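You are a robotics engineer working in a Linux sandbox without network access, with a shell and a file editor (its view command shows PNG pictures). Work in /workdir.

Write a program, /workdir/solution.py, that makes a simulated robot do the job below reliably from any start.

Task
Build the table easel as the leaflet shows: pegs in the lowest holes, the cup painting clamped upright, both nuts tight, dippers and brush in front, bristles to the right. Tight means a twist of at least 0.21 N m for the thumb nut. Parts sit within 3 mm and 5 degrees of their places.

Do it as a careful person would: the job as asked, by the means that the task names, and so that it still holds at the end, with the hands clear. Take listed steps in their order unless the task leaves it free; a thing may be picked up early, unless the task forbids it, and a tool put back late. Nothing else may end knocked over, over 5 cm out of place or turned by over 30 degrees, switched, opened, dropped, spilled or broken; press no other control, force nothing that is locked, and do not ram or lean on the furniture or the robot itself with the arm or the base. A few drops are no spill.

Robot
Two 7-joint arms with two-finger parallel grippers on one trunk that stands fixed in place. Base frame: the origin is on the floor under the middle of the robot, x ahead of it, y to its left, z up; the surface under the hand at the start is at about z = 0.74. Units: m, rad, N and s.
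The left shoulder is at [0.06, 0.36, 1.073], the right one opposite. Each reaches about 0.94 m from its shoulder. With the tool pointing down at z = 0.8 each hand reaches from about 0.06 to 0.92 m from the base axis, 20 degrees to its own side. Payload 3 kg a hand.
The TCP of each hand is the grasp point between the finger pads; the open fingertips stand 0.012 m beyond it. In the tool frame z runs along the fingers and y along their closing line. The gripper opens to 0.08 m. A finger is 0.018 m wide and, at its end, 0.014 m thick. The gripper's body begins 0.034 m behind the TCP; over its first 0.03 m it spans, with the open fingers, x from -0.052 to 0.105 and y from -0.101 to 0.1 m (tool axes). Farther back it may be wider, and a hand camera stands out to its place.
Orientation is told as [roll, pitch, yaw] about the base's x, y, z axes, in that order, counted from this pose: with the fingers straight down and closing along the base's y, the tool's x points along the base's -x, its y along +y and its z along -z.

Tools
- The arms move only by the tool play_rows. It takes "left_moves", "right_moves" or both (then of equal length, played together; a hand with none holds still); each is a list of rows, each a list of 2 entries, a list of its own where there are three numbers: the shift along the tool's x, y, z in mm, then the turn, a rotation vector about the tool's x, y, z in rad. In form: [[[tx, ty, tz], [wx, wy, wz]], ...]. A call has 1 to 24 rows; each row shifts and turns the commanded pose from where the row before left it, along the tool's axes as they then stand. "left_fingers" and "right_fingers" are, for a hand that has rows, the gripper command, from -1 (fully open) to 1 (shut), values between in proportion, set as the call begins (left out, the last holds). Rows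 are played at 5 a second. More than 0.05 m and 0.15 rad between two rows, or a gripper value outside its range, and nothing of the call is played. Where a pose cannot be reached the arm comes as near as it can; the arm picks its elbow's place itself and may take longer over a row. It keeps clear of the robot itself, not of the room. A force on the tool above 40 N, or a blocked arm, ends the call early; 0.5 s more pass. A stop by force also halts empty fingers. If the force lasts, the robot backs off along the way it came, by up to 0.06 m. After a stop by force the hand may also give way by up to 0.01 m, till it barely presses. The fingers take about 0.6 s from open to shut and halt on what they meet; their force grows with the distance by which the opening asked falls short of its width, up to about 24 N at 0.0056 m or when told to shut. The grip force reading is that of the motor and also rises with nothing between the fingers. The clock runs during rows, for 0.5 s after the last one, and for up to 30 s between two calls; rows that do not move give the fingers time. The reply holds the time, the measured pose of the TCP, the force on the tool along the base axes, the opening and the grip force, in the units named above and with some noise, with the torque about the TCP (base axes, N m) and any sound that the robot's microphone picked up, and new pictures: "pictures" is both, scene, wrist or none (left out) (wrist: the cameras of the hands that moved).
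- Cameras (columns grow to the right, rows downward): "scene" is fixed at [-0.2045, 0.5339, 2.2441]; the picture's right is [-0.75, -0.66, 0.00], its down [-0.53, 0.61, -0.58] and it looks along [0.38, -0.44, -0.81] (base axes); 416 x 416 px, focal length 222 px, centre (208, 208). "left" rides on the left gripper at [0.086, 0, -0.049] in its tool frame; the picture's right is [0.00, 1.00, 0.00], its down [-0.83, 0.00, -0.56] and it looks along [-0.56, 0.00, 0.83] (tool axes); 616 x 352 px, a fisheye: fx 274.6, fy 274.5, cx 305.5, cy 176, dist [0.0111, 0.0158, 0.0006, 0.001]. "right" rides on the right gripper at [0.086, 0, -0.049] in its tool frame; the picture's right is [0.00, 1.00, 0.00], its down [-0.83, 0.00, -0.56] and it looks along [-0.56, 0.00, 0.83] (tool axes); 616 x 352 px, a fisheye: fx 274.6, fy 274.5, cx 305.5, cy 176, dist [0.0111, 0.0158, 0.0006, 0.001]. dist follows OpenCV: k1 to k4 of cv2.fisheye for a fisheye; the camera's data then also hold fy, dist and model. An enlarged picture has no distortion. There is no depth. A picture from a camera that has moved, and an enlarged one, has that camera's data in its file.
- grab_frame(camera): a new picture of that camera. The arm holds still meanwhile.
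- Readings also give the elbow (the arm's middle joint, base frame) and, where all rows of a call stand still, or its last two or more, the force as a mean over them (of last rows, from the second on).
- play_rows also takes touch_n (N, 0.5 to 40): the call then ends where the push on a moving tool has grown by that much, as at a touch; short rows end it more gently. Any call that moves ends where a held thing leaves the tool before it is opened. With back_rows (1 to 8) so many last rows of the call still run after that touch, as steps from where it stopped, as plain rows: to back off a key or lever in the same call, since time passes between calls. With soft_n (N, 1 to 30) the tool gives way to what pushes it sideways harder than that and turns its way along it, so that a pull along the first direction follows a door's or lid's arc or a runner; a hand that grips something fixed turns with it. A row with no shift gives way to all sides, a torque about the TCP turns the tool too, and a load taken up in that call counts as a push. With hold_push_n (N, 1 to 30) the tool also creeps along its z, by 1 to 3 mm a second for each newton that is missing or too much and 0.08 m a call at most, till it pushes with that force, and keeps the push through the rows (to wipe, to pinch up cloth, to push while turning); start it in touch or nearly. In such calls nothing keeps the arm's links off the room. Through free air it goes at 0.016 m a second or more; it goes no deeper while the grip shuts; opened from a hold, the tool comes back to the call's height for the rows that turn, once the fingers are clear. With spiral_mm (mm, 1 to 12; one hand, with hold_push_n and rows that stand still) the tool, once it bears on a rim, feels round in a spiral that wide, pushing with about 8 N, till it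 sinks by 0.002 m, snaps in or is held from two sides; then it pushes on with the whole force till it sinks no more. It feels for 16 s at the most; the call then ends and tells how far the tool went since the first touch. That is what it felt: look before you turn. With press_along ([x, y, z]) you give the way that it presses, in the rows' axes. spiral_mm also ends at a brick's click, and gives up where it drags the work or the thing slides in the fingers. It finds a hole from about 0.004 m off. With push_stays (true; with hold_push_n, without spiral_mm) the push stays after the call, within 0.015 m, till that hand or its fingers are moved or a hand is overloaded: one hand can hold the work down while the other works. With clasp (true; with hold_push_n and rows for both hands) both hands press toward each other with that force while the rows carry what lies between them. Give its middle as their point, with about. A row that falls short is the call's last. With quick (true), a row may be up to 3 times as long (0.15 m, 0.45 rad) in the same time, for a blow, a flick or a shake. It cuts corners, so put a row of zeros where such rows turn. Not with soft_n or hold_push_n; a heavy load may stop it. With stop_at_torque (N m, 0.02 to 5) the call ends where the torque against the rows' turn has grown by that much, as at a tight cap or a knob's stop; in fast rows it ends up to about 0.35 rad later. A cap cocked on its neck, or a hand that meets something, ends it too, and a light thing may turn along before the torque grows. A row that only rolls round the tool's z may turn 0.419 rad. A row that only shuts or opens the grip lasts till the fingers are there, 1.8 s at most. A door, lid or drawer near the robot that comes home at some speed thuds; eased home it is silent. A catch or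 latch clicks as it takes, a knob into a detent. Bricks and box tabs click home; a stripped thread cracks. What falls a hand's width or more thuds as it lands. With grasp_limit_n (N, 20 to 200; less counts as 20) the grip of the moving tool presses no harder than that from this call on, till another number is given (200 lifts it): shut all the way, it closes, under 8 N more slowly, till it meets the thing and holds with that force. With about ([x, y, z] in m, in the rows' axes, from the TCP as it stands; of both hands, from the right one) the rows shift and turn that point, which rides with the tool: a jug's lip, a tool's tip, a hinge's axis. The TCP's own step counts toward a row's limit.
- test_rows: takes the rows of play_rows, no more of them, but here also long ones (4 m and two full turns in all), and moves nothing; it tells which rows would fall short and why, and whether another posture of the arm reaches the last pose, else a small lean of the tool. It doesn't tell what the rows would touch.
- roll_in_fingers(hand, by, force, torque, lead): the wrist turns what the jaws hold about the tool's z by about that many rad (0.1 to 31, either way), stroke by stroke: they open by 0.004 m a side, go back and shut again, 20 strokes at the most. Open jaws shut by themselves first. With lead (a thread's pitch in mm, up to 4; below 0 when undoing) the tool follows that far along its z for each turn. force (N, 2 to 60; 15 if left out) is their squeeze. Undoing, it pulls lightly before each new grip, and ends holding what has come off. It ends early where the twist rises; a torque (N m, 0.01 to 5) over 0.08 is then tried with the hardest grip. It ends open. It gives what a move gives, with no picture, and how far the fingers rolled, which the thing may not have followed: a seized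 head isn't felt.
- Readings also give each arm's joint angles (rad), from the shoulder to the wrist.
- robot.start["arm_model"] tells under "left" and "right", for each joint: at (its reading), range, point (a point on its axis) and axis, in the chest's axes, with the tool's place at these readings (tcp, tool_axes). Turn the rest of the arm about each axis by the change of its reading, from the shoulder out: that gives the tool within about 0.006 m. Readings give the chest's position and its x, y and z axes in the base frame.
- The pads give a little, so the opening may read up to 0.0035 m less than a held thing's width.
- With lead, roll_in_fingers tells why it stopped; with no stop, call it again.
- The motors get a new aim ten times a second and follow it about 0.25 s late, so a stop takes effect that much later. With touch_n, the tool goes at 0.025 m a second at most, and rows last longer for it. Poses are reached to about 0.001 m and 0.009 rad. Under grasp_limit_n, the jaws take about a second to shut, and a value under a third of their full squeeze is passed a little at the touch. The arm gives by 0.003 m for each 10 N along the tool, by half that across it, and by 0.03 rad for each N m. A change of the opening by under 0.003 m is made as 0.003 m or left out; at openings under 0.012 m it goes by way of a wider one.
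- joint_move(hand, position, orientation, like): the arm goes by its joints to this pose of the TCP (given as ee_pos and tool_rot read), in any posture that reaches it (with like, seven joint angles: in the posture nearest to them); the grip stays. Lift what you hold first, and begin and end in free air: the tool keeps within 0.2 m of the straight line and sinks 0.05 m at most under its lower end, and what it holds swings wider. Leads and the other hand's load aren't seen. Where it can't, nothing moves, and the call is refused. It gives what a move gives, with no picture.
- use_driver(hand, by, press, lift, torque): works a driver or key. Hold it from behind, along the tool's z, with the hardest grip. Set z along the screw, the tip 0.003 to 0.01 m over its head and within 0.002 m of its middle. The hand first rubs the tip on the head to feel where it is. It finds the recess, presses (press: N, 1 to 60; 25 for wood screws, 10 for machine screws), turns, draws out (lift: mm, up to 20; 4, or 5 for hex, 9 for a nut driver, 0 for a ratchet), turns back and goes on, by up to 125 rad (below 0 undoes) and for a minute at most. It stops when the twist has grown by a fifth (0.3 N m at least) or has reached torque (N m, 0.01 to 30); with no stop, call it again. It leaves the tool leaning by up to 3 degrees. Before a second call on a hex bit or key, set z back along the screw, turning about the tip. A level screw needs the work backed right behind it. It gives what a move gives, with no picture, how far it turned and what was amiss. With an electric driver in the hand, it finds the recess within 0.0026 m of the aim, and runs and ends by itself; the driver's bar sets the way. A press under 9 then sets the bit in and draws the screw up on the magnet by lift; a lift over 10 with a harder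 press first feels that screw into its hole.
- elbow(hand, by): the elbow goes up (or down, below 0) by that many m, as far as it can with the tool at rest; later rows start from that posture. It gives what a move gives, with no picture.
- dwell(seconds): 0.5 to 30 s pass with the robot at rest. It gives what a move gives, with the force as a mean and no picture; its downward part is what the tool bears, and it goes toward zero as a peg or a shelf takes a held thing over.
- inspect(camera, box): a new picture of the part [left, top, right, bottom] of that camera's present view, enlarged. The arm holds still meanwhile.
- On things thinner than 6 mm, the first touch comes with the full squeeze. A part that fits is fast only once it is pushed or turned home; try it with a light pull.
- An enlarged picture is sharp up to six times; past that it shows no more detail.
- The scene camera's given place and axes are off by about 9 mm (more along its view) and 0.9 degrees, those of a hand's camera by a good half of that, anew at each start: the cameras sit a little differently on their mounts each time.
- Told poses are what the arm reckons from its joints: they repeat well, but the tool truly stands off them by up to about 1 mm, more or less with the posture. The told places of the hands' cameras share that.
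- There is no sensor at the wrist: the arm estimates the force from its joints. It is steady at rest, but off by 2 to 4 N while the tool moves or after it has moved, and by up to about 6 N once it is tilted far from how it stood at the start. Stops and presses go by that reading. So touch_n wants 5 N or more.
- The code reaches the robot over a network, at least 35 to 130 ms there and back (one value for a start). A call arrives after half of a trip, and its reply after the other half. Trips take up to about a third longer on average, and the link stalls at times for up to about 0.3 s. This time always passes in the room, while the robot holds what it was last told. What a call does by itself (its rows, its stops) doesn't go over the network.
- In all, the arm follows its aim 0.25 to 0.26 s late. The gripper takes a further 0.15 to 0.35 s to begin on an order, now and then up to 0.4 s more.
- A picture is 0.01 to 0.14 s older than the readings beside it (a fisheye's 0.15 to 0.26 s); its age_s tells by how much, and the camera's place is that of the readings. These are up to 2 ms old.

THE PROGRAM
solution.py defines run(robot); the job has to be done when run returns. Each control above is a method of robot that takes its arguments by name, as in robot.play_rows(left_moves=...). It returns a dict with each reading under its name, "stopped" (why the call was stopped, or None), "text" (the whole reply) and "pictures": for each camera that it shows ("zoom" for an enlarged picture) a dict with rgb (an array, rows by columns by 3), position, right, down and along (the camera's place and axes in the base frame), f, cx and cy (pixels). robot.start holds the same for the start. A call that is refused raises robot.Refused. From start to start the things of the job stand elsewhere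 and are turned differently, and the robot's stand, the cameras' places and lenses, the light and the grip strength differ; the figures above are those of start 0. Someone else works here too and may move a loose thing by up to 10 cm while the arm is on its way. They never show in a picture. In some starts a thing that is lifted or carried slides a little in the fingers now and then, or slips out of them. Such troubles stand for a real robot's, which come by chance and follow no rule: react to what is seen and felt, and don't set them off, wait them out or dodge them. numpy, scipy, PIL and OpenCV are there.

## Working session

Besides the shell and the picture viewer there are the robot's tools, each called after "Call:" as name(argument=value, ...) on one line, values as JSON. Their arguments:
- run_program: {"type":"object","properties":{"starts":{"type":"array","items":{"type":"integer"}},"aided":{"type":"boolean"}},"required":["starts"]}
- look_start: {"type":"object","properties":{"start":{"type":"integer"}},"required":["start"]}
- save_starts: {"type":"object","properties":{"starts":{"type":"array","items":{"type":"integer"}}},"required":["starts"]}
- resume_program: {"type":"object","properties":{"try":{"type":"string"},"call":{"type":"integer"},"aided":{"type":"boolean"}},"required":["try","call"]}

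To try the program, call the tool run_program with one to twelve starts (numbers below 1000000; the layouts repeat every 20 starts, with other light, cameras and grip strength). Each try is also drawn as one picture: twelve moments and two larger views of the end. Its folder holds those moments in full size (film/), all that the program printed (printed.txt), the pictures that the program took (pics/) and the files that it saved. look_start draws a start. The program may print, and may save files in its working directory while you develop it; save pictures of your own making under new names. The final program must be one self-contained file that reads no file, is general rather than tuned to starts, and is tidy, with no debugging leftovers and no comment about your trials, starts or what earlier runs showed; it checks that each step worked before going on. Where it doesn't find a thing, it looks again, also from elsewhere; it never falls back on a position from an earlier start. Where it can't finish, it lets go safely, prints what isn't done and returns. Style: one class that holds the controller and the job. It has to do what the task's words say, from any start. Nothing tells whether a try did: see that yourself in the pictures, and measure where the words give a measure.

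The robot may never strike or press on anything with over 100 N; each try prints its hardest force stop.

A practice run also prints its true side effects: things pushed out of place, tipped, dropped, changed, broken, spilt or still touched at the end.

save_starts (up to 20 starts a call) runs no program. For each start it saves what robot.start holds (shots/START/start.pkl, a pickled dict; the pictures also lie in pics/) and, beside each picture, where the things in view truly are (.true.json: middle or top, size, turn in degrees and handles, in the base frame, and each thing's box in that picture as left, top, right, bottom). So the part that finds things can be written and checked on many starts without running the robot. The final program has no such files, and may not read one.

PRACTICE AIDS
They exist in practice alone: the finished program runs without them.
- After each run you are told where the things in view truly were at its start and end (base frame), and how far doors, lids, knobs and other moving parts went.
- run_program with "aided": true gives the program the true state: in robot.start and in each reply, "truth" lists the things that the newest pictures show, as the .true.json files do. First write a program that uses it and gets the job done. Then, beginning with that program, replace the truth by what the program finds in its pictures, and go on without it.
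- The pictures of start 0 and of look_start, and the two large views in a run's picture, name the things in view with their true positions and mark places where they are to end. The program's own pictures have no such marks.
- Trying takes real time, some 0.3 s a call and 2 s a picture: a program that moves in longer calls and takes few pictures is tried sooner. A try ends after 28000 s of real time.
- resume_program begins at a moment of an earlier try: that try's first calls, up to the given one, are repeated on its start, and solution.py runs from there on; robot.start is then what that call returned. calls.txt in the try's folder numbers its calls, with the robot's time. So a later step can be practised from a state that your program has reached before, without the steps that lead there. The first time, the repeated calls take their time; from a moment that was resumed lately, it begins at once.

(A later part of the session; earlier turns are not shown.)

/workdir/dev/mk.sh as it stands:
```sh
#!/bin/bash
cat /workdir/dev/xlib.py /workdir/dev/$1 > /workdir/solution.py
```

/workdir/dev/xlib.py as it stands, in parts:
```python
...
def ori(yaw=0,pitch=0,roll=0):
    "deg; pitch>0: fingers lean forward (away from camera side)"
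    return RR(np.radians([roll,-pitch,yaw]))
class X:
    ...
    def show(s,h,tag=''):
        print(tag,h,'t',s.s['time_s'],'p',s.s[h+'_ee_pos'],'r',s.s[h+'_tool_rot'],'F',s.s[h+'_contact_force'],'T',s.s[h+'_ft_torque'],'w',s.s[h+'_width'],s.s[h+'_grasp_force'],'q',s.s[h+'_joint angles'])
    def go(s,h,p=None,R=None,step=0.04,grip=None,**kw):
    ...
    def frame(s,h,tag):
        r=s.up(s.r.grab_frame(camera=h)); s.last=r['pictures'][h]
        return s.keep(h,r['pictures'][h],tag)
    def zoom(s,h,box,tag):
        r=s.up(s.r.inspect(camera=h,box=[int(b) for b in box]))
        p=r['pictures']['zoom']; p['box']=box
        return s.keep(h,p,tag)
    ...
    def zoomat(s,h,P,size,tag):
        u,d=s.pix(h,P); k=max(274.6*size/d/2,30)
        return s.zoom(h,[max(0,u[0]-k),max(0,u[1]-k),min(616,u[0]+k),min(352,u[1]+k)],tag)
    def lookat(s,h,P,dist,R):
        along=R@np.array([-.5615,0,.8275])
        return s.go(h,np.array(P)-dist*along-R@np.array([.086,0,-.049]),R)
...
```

Call:
run_program(starts=[0], aided=true)

```text
start 0: the program ran to its end; ended at 27 s after 24 calls; force stops 0; side effects: none; picture: runs/004_start0/film.png
truly, at the start (base frame, m): easel foot middle [0.7, 0.122, 0.771], turned -139.0 degrees; easel upright middle [0.878, 0.465, 0.877], turned -90.0 degrees; ledge peg middle [0.802, -0.095, 0.768], turned -90.0 degrees; thick washer middle [0.801, -0.225, 0.763], turned -90.0 degrees; small steel dipper middle [0.714, -0.233, 0.767], turned -11.0 degrees; easel upright middle [0.878, 0.365, 0.877], turned -90.0 degrees; ledge peg middle [0.802, -0.155, 0.768], turned -90.0 degrees; thick washer middle [0.801, -0.285, 0.763], turned -90.0 degrees; small steel dipper middle [0.716, -0.284, 0.767], turned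 -90.0 degrees; dark easel ledge middle [0.624, 0.485, 0.763], turned -106.0 degrees; small cup painting middle [0.886, -0.195, 0.817], turned -90.0 degrees; easel clamp bar middle [0.739, 0.401, 0.761], turned -90.0 degrees; easel head rail middle [0.811, 0.4, 0.758], turned -90.0 degrees; black study brush middle [0.636, -0.184, 0.768], turned -90.0 degrees; thumb nut middle [0.716, -0.094, 0.76], turned -90.0 degrees; thumb nut middle [0.716, -0.154, 0.76], turned -90.0 degrees
truly, at the end (base frame, m): easel foot middle [0.7, 0.122, 0.771], turned -139.0 degrees; easel upright middle [0.878, 0.465, 0.877], turned -90.0 degrees; ledge peg middle [0.802, -0.095, 0.768], turned -90.0 degrees; thick washer middle [0.801, -0.225, 0.763], turned -90.0 degrees; small steel dipper middle [0.714, -0.233, 0.767], turned -11.0 degrees; easel upright middle [0.878, 0.365, 0.877], turned -90.0 degrees; ledge peg middle [0.802, -0.155, 0.768], turned -90.0 degrees; thick washer middle [0.801, -0.285, 0.763], turned -90.0 degrees; small steel dipper middle [0.716, -0.284, 0.767], turned -90.0 degrees; dark easel ledge middle [0.624, 0.485, 0.763], turned -106.0 degrees; small cup painting middle [0.886, -0.195, 0.817], turned -90.0 degrees; easel clamp bar middle [0.739, 0.401, 0.761], turned -90.0 degrees; easel head rail middle [0.811, 0.4, 0.758], turned -90.0 degrees; black study brush middle [0.636, -0.184, 0.768], turned -90.0 degrees; thumb nut middle [0.716, -0.094, 0.76], turned -90.0 degrees; thumb nut middle [0.716, -0.154, 0.76], turned -90.0 degrees
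/workdir/runs/004_start0 True 2 <class 'list'> [{'name': 'easel foot', 'centre': [0.7, 0.122, 0.771], 'size': [0.24, 0.16, 0.039], 'yaw': -139.0, 'tilt': 0, 'foot_top_z': [0.752, 0.791]}, {'name': 'easel upright', 'centre': [0.878, 0.465, 0.877], 'size': [0.024, 0.016, 0.243], 'yaw': -90.0, 'tilt': 0, 'foot_top_z': [0.756, 0.999]}, {'name': 'led
   >> taken
 right t 11.3 p [0.6, -0.0993, 1.2003] r [0.0, -0.874, 1.569] F [-2.8, -2.0, 0.2] T [0.2, -0.37, -0.22] w 0.08 0.0 q [0.346, -0.021, -0.108, 1.93, 0.937, 1.175, -1.689]
   >> taken
   >> taken
```

```bash
cd /workdir; cat > dev/sheet.py <<'E'
import sys,pickle,glob,cv2,numpy as np
def sheet(ims,cols=3,cell=616,out='/tmp/a.png',labels=None,rot=True):
    T=[]
    for i,im in enumerate(ims):
        if rot: im=cv2.rotate(im,cv2.ROTATE_180)
        k=cell/max(im.shape[:2]); im=cv2.resize(im,None,fx=k,fy=k,interpolation=cv2.INTER_AREA if k<1 else cv2.INTER_CUBIC)
        if labels: cv2.putText(im,labels[i],(3,14),0,.5,(0,255,255),1)
        T.append(im)
    rows=[]
    for i in range(0,len(T),cols):
        H=max(t.shape[0] for t in T[i:i+cols]); r=np.zeros((H,cell*cols,3),np.uint8)
        for j,t in enumerate(T[i:i+cols]): r[:t.shape[0],j*cell:j*cell+min(cell,t.shape[1])]=t[:,:cell]
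        rows.append(r)
    cv2.imwrite(out,np.vstack(rows))
if __name__=='__main__':
    d=sys.argv[1]; idx=eval(sys.argv[2]); cols=int(sys.argv[3]) if len(sys.argv)>3 else 3; cell=int(sys.argv[4]) if len(sys.argv)>4 else 616
    F=sorted(glob.glob(glob.glob(f'/workdir/runs/{d}*')[0]+'/p*.pkl')); F=[F[i] for i in idx]
    sheet([np.ascontiguousarray(pickle.load(open(f,'rb'))['rgb'][...,::-1]) for f in F],cols,cell,labels=[f.split('/')[-1][:-4] for f in F],out=sys.argv[5] if len(sys.argv)>5 else '/tmp/a.png')
E
python3 dev/sheet.py 004 'range(1,7)'; python3 dev/sheet.py 004 'range(8,14)' 3 616 /tmp/b.png
```

```text
(no output)
```

View /tmp/a.png

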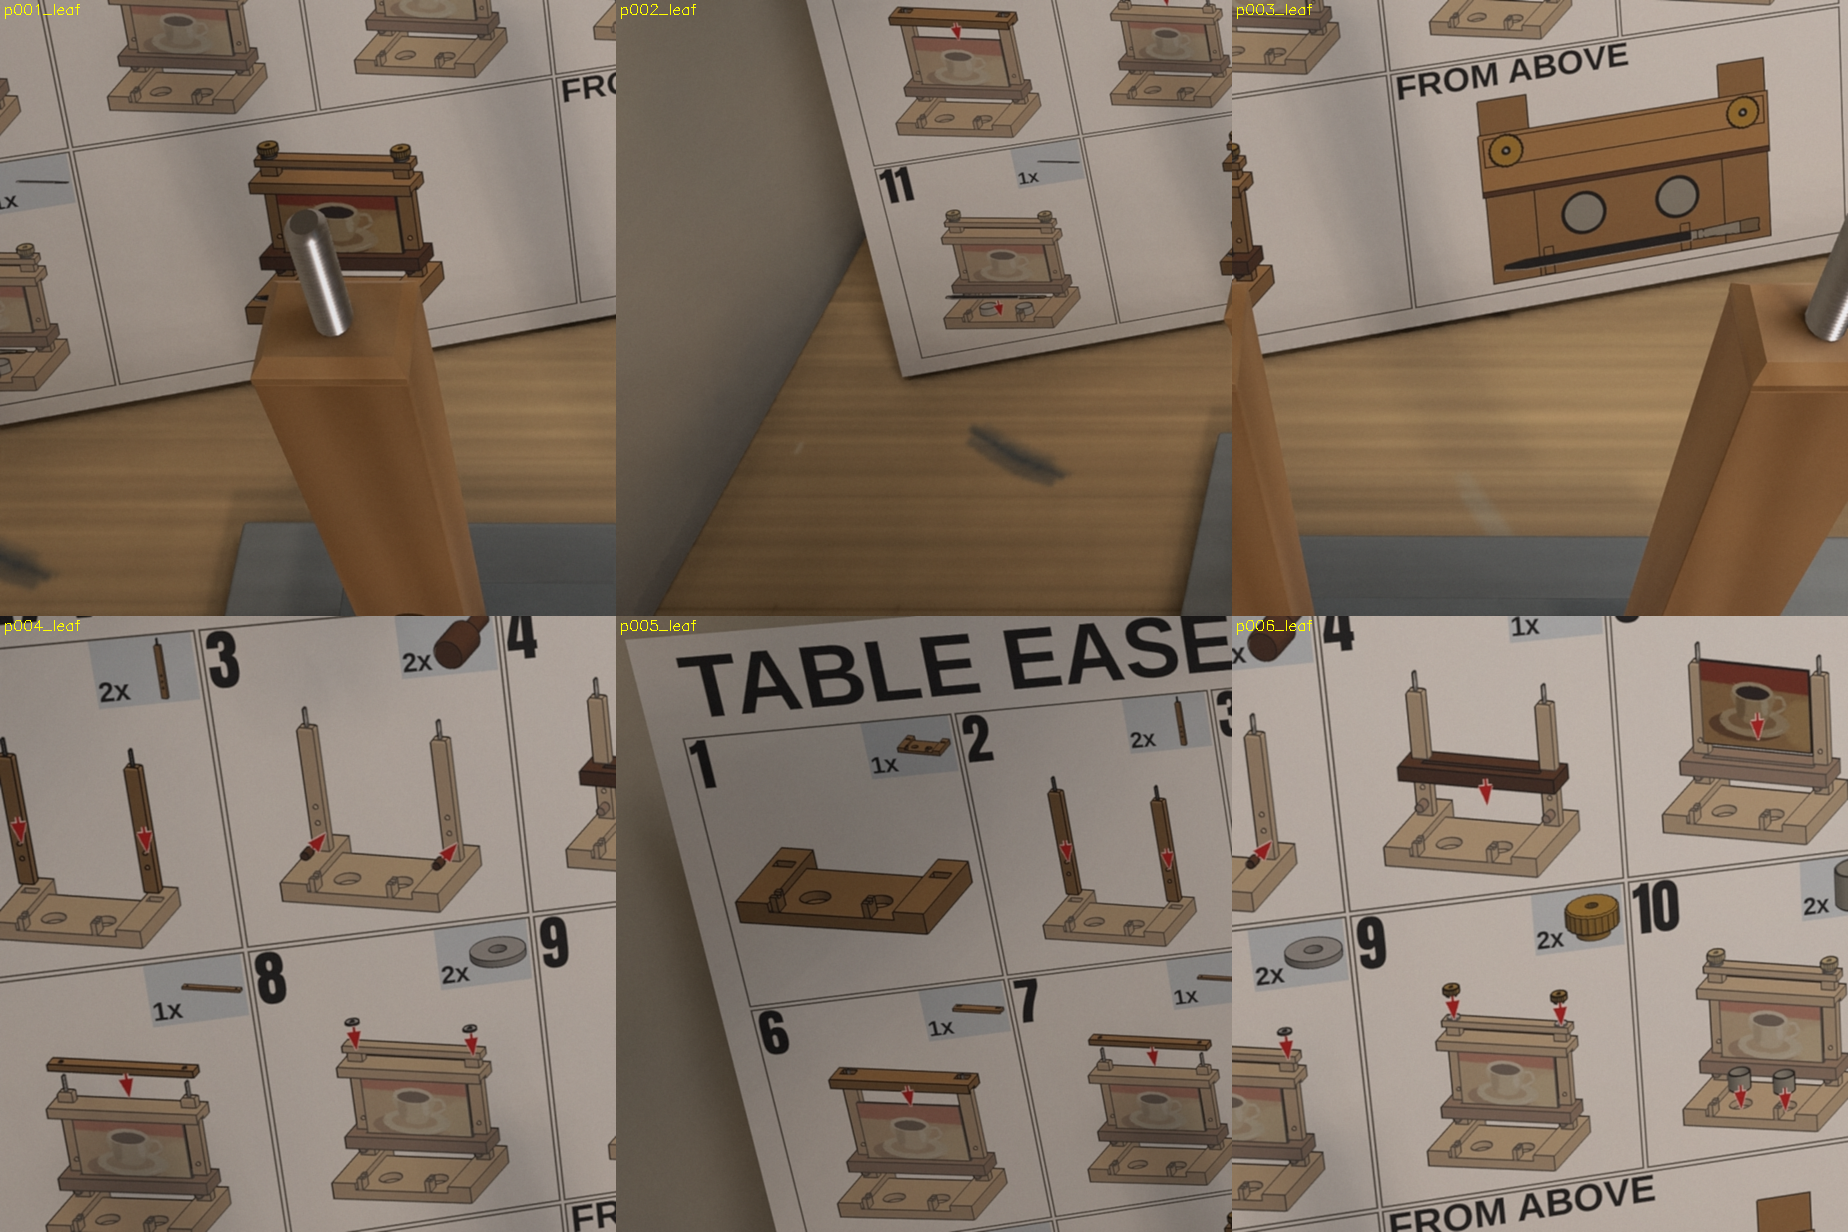

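View /tmp/b.png

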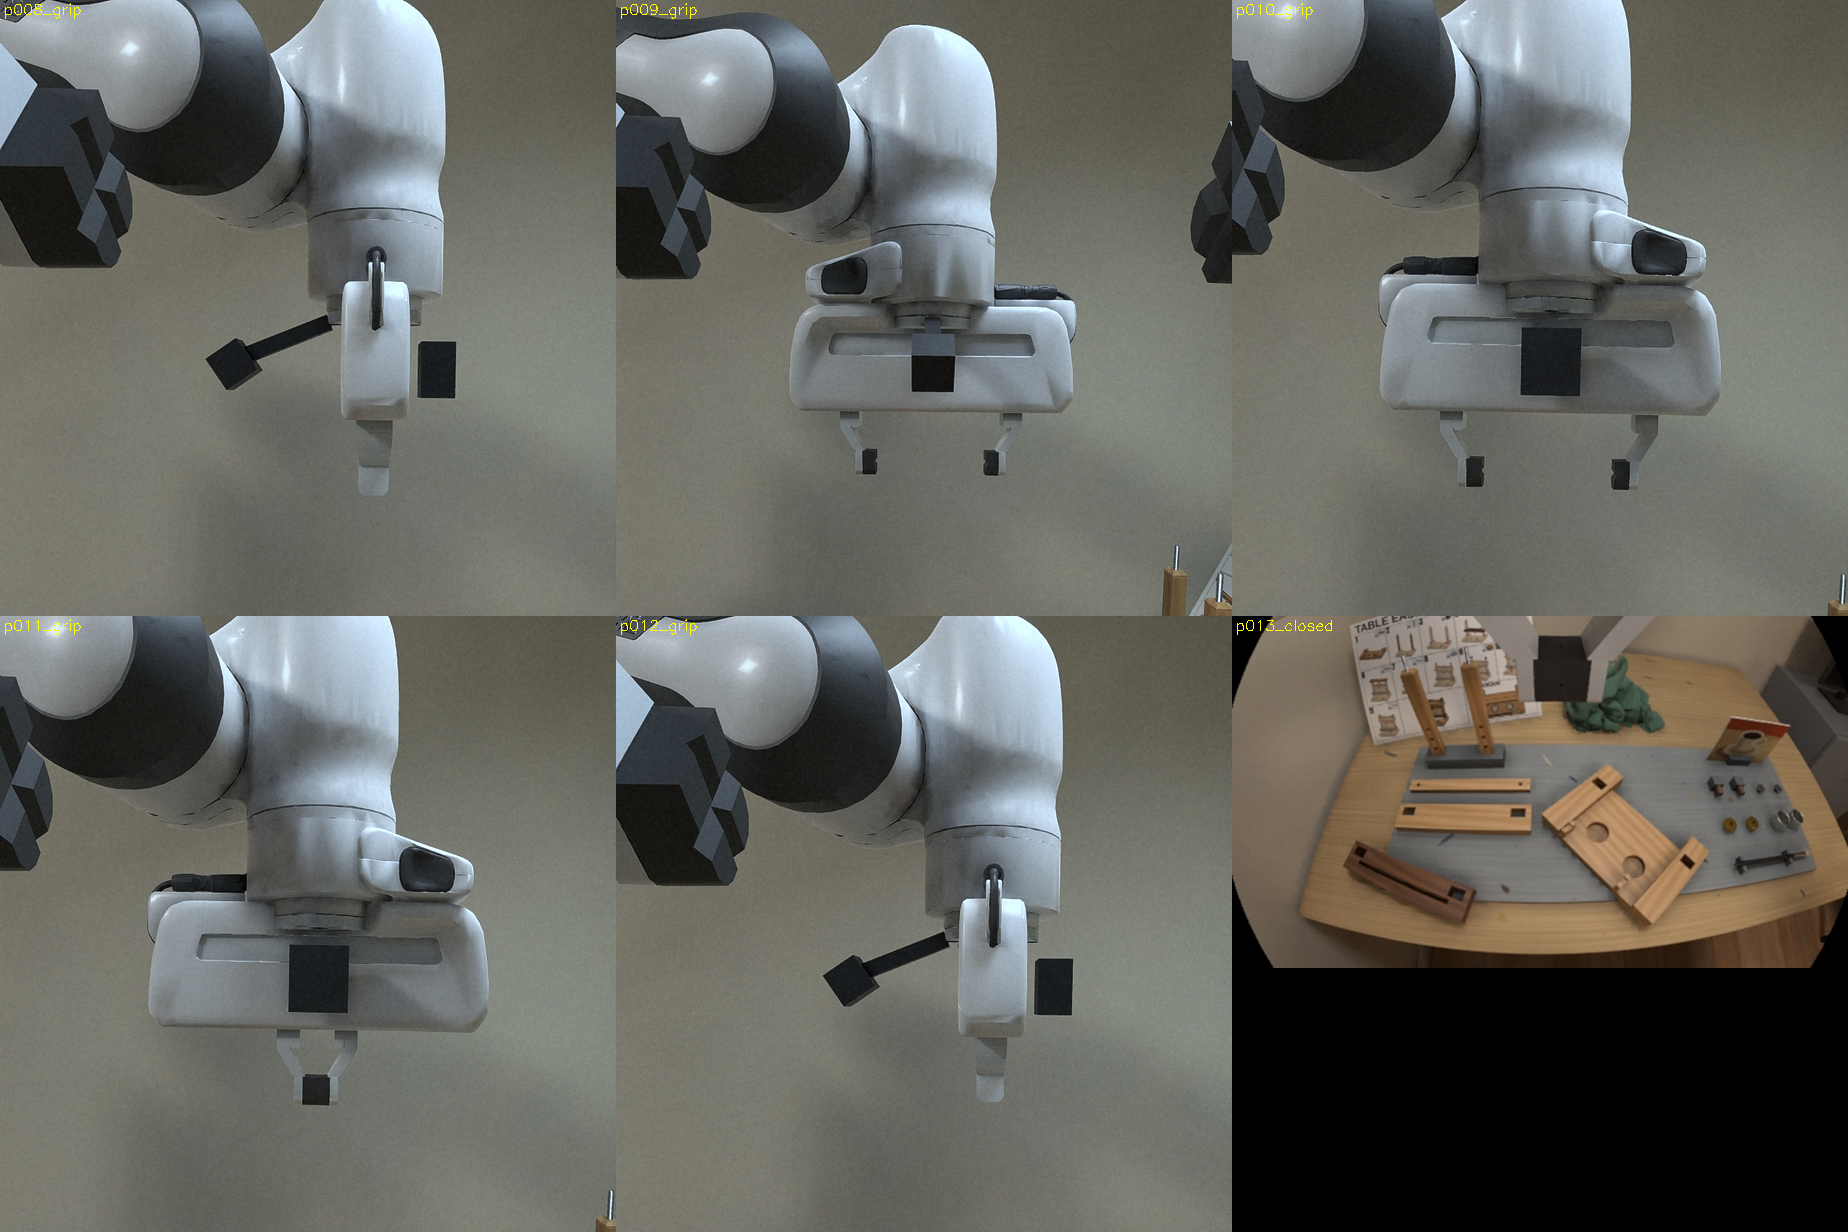

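```bash
cd /workdir; cat > dev/e2.py <<'E'
def run(robot):
    x=X(robot); h='right'
    F=np.array([0.7,0.122,0.775])
    x.go('left',[0.45,0.55,1.15])
    x.frame(h,'f0')
    for yaw,pitch,d in [(0,-30,.3),(0,0,.3),(0,20,.3),(60,0,.3),(120,0,.3),(60,-30,.3),(-50,0,.3),(-100,-10,.3)]:
        x.lookat(h,F,d,ori(yaw,pitch)); x.show(h); x.zoomat(h,F,0.3,'foot')
    x.zoom(h,[100,200,260,352],'finger'); x.zoom(h,[350,200,510,352],'finger')
    for yaw,pitch,d in [(0,-30,.2),(0,15,.2),(70,15,.2),(-70,15,.2)]:
        R=ori(yaw,pitch)
        x.go(h,[0.7,-0.17,1.05],R)
        P=np.array([0.76,-0.19,0.765])
        x.lookat(h,P,d+0.04,R); x.show(h); x.zoomat(h,P,0.28,'small')
        x.zoomat(h,[0.802,-0.155,0.768],0.07,'peg'); x.zoomat(h,[0.801,-0.225,0.763],0.06,'washer')
        x.zoomat(h,[0.716,-0.154,0.76],0.06,'nut'); x.zoomat(h,[0.714,-0.233,0.767],0.07,'dipper')
        x.zoomat(h,[0.886,-0.195,0.81],0.22,'paint')
    x.go(h,[0.6,-0.18,1.05],ori(0,0))
    for yaw,pitch,d in [(0,-30,.25),(0,15,.22),(70,0,.25)]:
        P=np.array([0.636,-0.184,0.768])
        x.lookat(h,P,d,ori(yaw,pitch)); x.zoomat(h,P,0.26,'brush')
    x.go(h,[0.5,-0.3,1.1],ori(0,0))
    h='left'
    for yaw,pitch,d in [(0,-30,.33),(0,10,.3),(-60,0,.33),(50,-10,.33)]:
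        P=np.array([0.69,0.44,0.765])
        x.lookat(h,P,d,ori(yaw,pitch)); x.show(h)
        x.zoomat(h,[0.624,0.485,0.765],0.28,'ledge'); x.zoomat(h,[0.77,0.4,0.765],0.28,'bars');
    for yaw,pitch,d in [(0,30,.25),(-35,25,.25)]:
        P=np.array([0.878,0.415,0.85])
        x.lookat(h,P,d,ori(yaw,pitch)); x.show(h)
        x.zoomat(h,P+[0,0,0.02],0.3,'upr'); x.zoomat(h,[0.878,0.365,0.81],0.14,'upr'); x.zoomat(h,[0.878,0.365,0.98],0.06,'upr');
E
dev/mk.sh e2.py
```

```text
(no output)
```

Call:
run_program(starts=[0], aided=true)

```text
start 0: the program ran to its end; ended at 71 s after 80 calls; force stops 0; side effects: none; picture: runs/005_start0/film.png
truly, at the start (base frame, m): easel foot middle [0.7, 0.122, 0.771], turned -139.0 degrees; easel upright middle [0.878, 0.465, 0.877], turned -90.0 degrees; ledge peg middle [0.802, -0.095, 0.768], turned -90.0 degrees; thick washer middle [0.801, -0.225, 0.763], turned -90.0 degrees; small steel dipper middle [0.714, -0.233, 0.767], turned -11.0 degrees; easel upright middle [0.878, 0.365, 0.877], turned -90.0 degrees; ledge peg middle [0.802, -0.155, 0.768], turned -90.0 degrees; thick washer middle [0.801, -0.285, 0.763], turned -90.0 degrees; small steel dipper middle [0.716, -0.284, 0.767], turned -90.0 degrees; dark easel ledge middle [0.624, 0.485, 0.763], turned -106.0 degrees; small cup painting middle [0.886, -0.195, 0.817], turned -90.0 degrees; easel clamp bar middle [0.739, 0.401, 0.761], turned -90.0 degrees; easel head rail middle [0.811, 0.4, 0.758], turned -90.0 degrees; black study brush middle [0.636, -0.184, 0.768], turned -90.0 degrees; thumb nut middle [0.716, -0.094, 0.76], turned -90.0 degrees; thumb nut middle [0.716, -0.154, 0.76], turned -90.0 degrees
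truly, at the end (base frame, m): easel foot middle [0.7, 0.122, 0.771], turned -139.0 degrees; easel upright middle [0.878, 0.465, 0.877], turned -90.0 degrees; ledge peg middle [0.802, -0.095, 0.768], turned -90.0 degrees; thick washer middle [0.801, -0.225, 0.763], turned -90.0 degrees; small steel dipper middle [0.714, -0.233, 0.767], turned -11.0 degrees; easel upright middle [0.878, 0.365, 0.877], turned -90.0 degrees; ledge peg middle [0.802, -0.155, 0.768], turned -90.0 degrees; thick washer middle [0.801, -0.285, 0.763], turned -90.0 degrees; small steel dipper middle [0.716, -0.284, 0.767], turned -90.0 degrees; dark easel ledge middle [0.624, 0.485, 0.763], turned -106.0 degrees; small cup painting middle [0.886, -0.195, 0.817], turned -90.0 degrees; easel clamp bar middle [0.739, 0.401, 0.761], turned -90.0 degrees; easel head rail middle [0.811, 0.4, 0.758], turned -90.0 degrees; black study brush middle [0.636, -0.184, 0.768], turned -90.0 degrees; thumb nut middle [0.716, -0.094, 0.76], turned -90.0 degrees; thumb nut middle [0.716, -0.154, 0.76], turned -90.0 degrees
 0.006 m and 0.07 rad)
 right t 13.3 p [0.7391, 0.0551, 0.9758] r [0.009, 0.03, 2.033] F [-1.6, 0.0, 1.0] T [-0.03, -0.32, 0.06] w 0.08 0.1 q [0.459, 1.138, 0.314, 0.532, -0.314, 1.506, -1.415]
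 right t 18.8 p [0.6461, 0.1842, 0.9735] r [0.003, 0.0, -0.875] F [-1.5, -0.1, 1.6] T [0.16, -0.22, -0.13] w 0.08 0.1 q [0.761, 1.183, -0.045, 0.436, 0.044, 1.52, 1.616]
   >> right hand out of reach, approached as far as the arm can: row 1 (row 1: the arm is stretched; short by 0.01 m and 0.122 rad)
 right t 19.7 p [0.6464, 0.184, 0.9733] r [0.003, 0.0, -0.873] F [-1.4, -0.1, 1.4] T [0.15, -0.21, -0.13] w 0.08 0.1 q [0.759, 1.183, -0.045, 0.436, 0.044, 1.52, 1.613]
   >> right hand out of reach, approached as far as the arm can: row 1 (row 1: the arm is stretched; short by 0.022 m and 0.0 rad)
 right t 24.6 p [0.704, -0.1711, 1.0411] r [-0.002, 0.522, -0.002] F [0.1, 0.8, 1.7] T [0.09, 0.0, -0.2] w 0.08 0.0 q [0.209, 1.068, 0.113, 0.435, 0.051, 2.143, 0.307]
 right t 29.5 p [0.6737, -0.1901, 0.8968] r [0.001, -0.263, -0.005] F [-2.0, -2.1, 1.8] T [0.31, -0.22, -0.01] w 0.08 0.1 q [0.201, 0.412, 0.068, 2.075, -0.239, 0.41, 0.473]
 right t 34.2 p [0.7313, -0.2706, 0.8971] r [0.0, -0.258, 1.225] F [-0.6, -0.2, 0.6] T [0.08, -0.1, 0.11] w 0.08 0.1 q [-0.278, 0.59, 0.412, 1.798, 0.021, 0.689, -1.18]
 right t 41.0 p [0.7301, -0.1086, 0.8967] r [0.0, -0.257, -1.216] F [-1.7, 0.8, 0.8] T [0.05, -0.19, -0.16] w 0.08 0.0 q [0.52, 0.723, -0.141, 1.471, -0.197, 0.976, 1.745]
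 left t 55.6 p [0.7153, 0.4399, 1.0091] r [0.002, 0.525, -0.002] F [-1.3, -0.6, 0.2] T [-0.35, 0.01, -0.29] w 0.08 0.0 q [-0.04, 0.873, -0.12, 0.866, 0.019, 1.927, -0.143]
 left t 58.6 p [0.5758, 0.4392, 0.9462] r [0.0, -0.178, 0.005] F [0.1, 1.6, 2.7] T [-0.32, 0.24, -0.12] w 0.08 0.0 q [-0.019, 0.045, -0.134, 2.429, 0.07, 0.492, -0.206]
 left t 61.9 p [0.6393, 0.5262, 0.989] r [-0.003, -0.005, -1.051] F [0.9, 0.9, 0.5] T [-0.34, 0.07, -0.19] w 0.08 0.0 q [-0.169, 0.25, -0.117, 1.962, 0.042, 0.934, -1.36]
 left t 65.7 p [0.6527, 0.3951, 1.0024] r [0.005, 0.175, 0.879] F [-1.0, 3.0, 1.3] T [-0.47, 0.09, -0.11] w 0.08 0.0 q [0.101, 0.279, -0.211, 1.866, 0.194, 1.14, 0.681]
 left t 68.3 p [0.7519, 0.4148, 0.9601] r [0.009, -0.527, -0.009] F [-1.2, 0.1, 2.3] T [-0.17, 0.09, 0.03] w 0.08 0.1 q [-0.068, 0.405, 0.0, 2.019, 0.159, 0.192, -0.222]
 left t 70.5 p [0.7827, 0.4819, 0.9698] r [-0.005, -0.436, -0.609] F [-1.3, 0.9, 1.6] T [-0.31, 0.09, -0.12] w 0.08 0.1 q [-0.468, 0.559, 0.3, 1.67, 0.278, 0.658, -1.04]
```

```bash
cd /workdir; ls runs/005_start0/*.pkl | sed 's/.*\///' | tr '\n' ' '; python3 dev/sheet.py 005 '[1,2,3,4,5,7]'; python3 dev/sheet.py 005 '[18,19,20,21,22,23,24,25,26,27,28,17]' 4 460 /tmp/b.png
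```

```text
p000_f0.pkl p001_foot.pkl p002_foot.pkl p003_foot.pkl p004_foot.pkl p005_foot.pkl p006_foot.pkl p007_foot.pkl p008_foot.pkl p009_finger.pkl p010_finger.pkl p011_small.pkl p012_peg.pkl p013_washer.pkl p014_nut.pkl p015_dipper.pkl p016_paint.pkl p017_small.pkl p018_peg.pkl p019_washer.pkl p020_nut.pkl p021_dipper.pkl p022_paint.pkl p023_small.pkl p024_peg.pkl p025_washer.pkl p026_nut.pkl p027_dipper.pkl p028_paint.pkl p029_small.pkl p030_peg.pkl p031_washer.pkl p032_nut.pkl p033_dipper.pkl p034_paint.pkl p035_brush.pkl p036_brush.pkl p037_brush.pkl p038_ledge.pkl p039_bars.pkl p040_ledge.pkl p041_bars.pkl p042_ledge.pkl p043_bars.pkl p044_ledge.pkl p045_bars.pkl p046_upr.pkl p047_upr.pkl p048_upr.pkl p049_upr.pkl p050_upr.pkl p051_upr.pkl 
```

View /tmp/a.png

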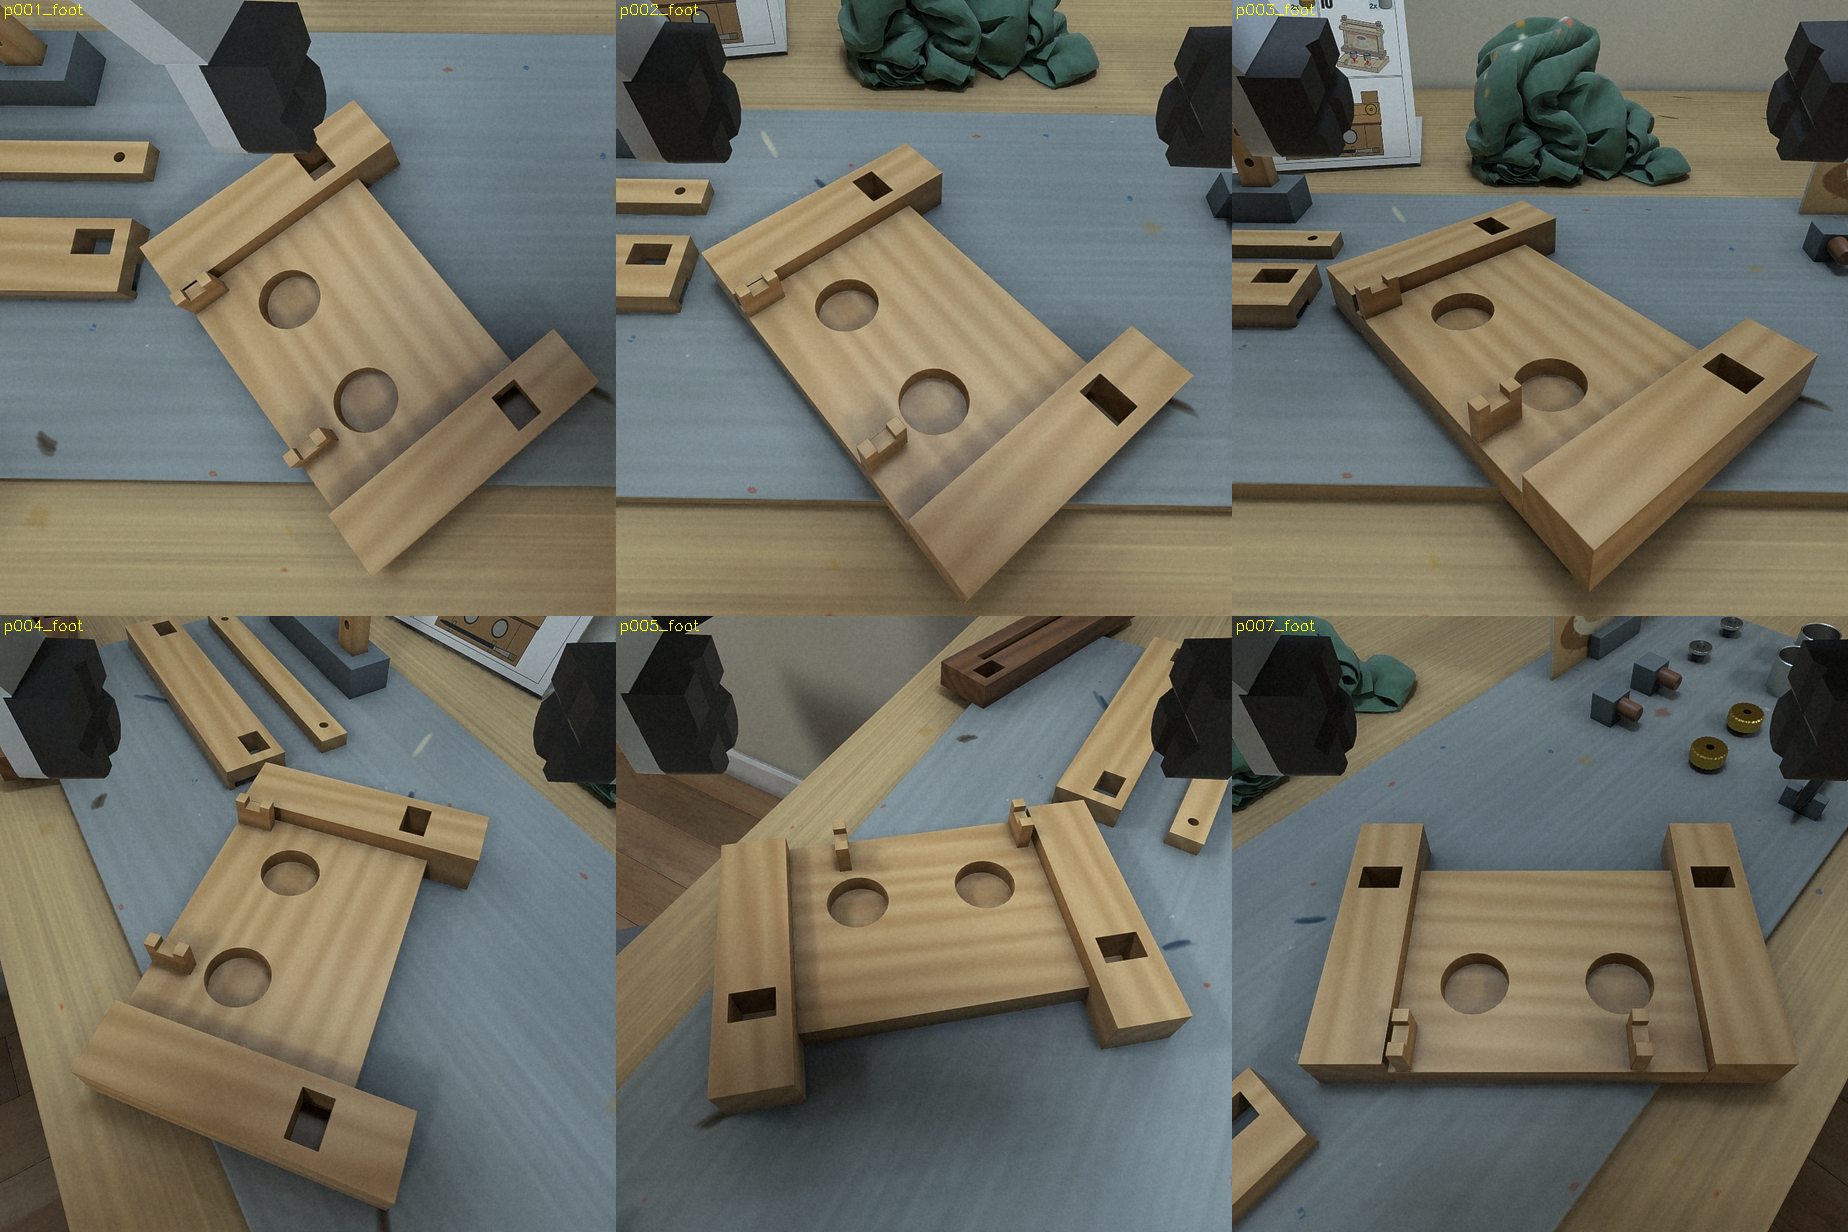

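View /tmp/b.png

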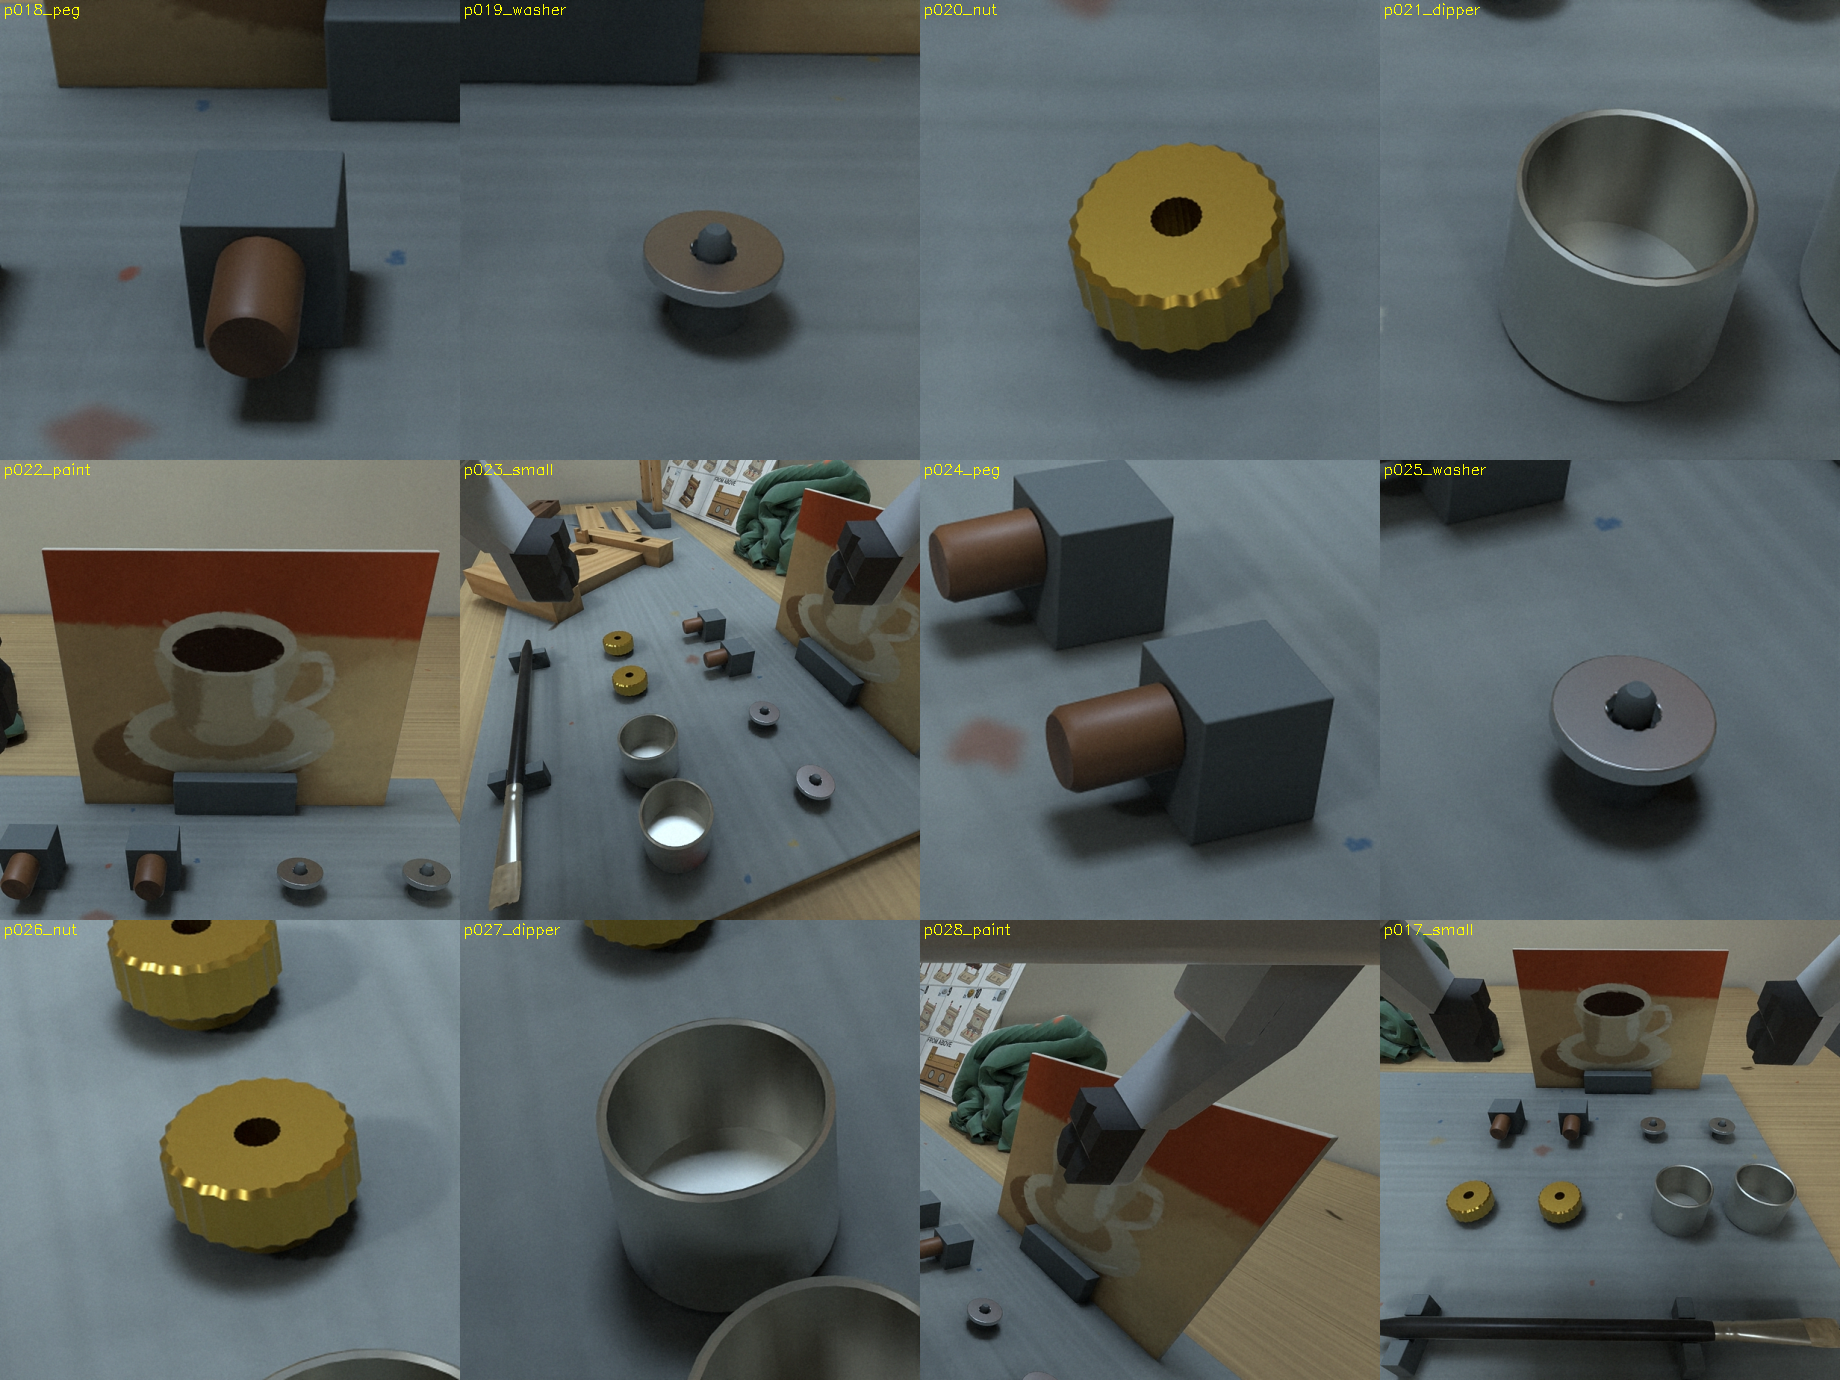

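```bash
cd /workdir; python3 dev/sheet.py 005 '[38,39,40,41,43,44,35,36,37,47,48,49]' 4 460 /tmp/b.png
```

```text
(no output)
```

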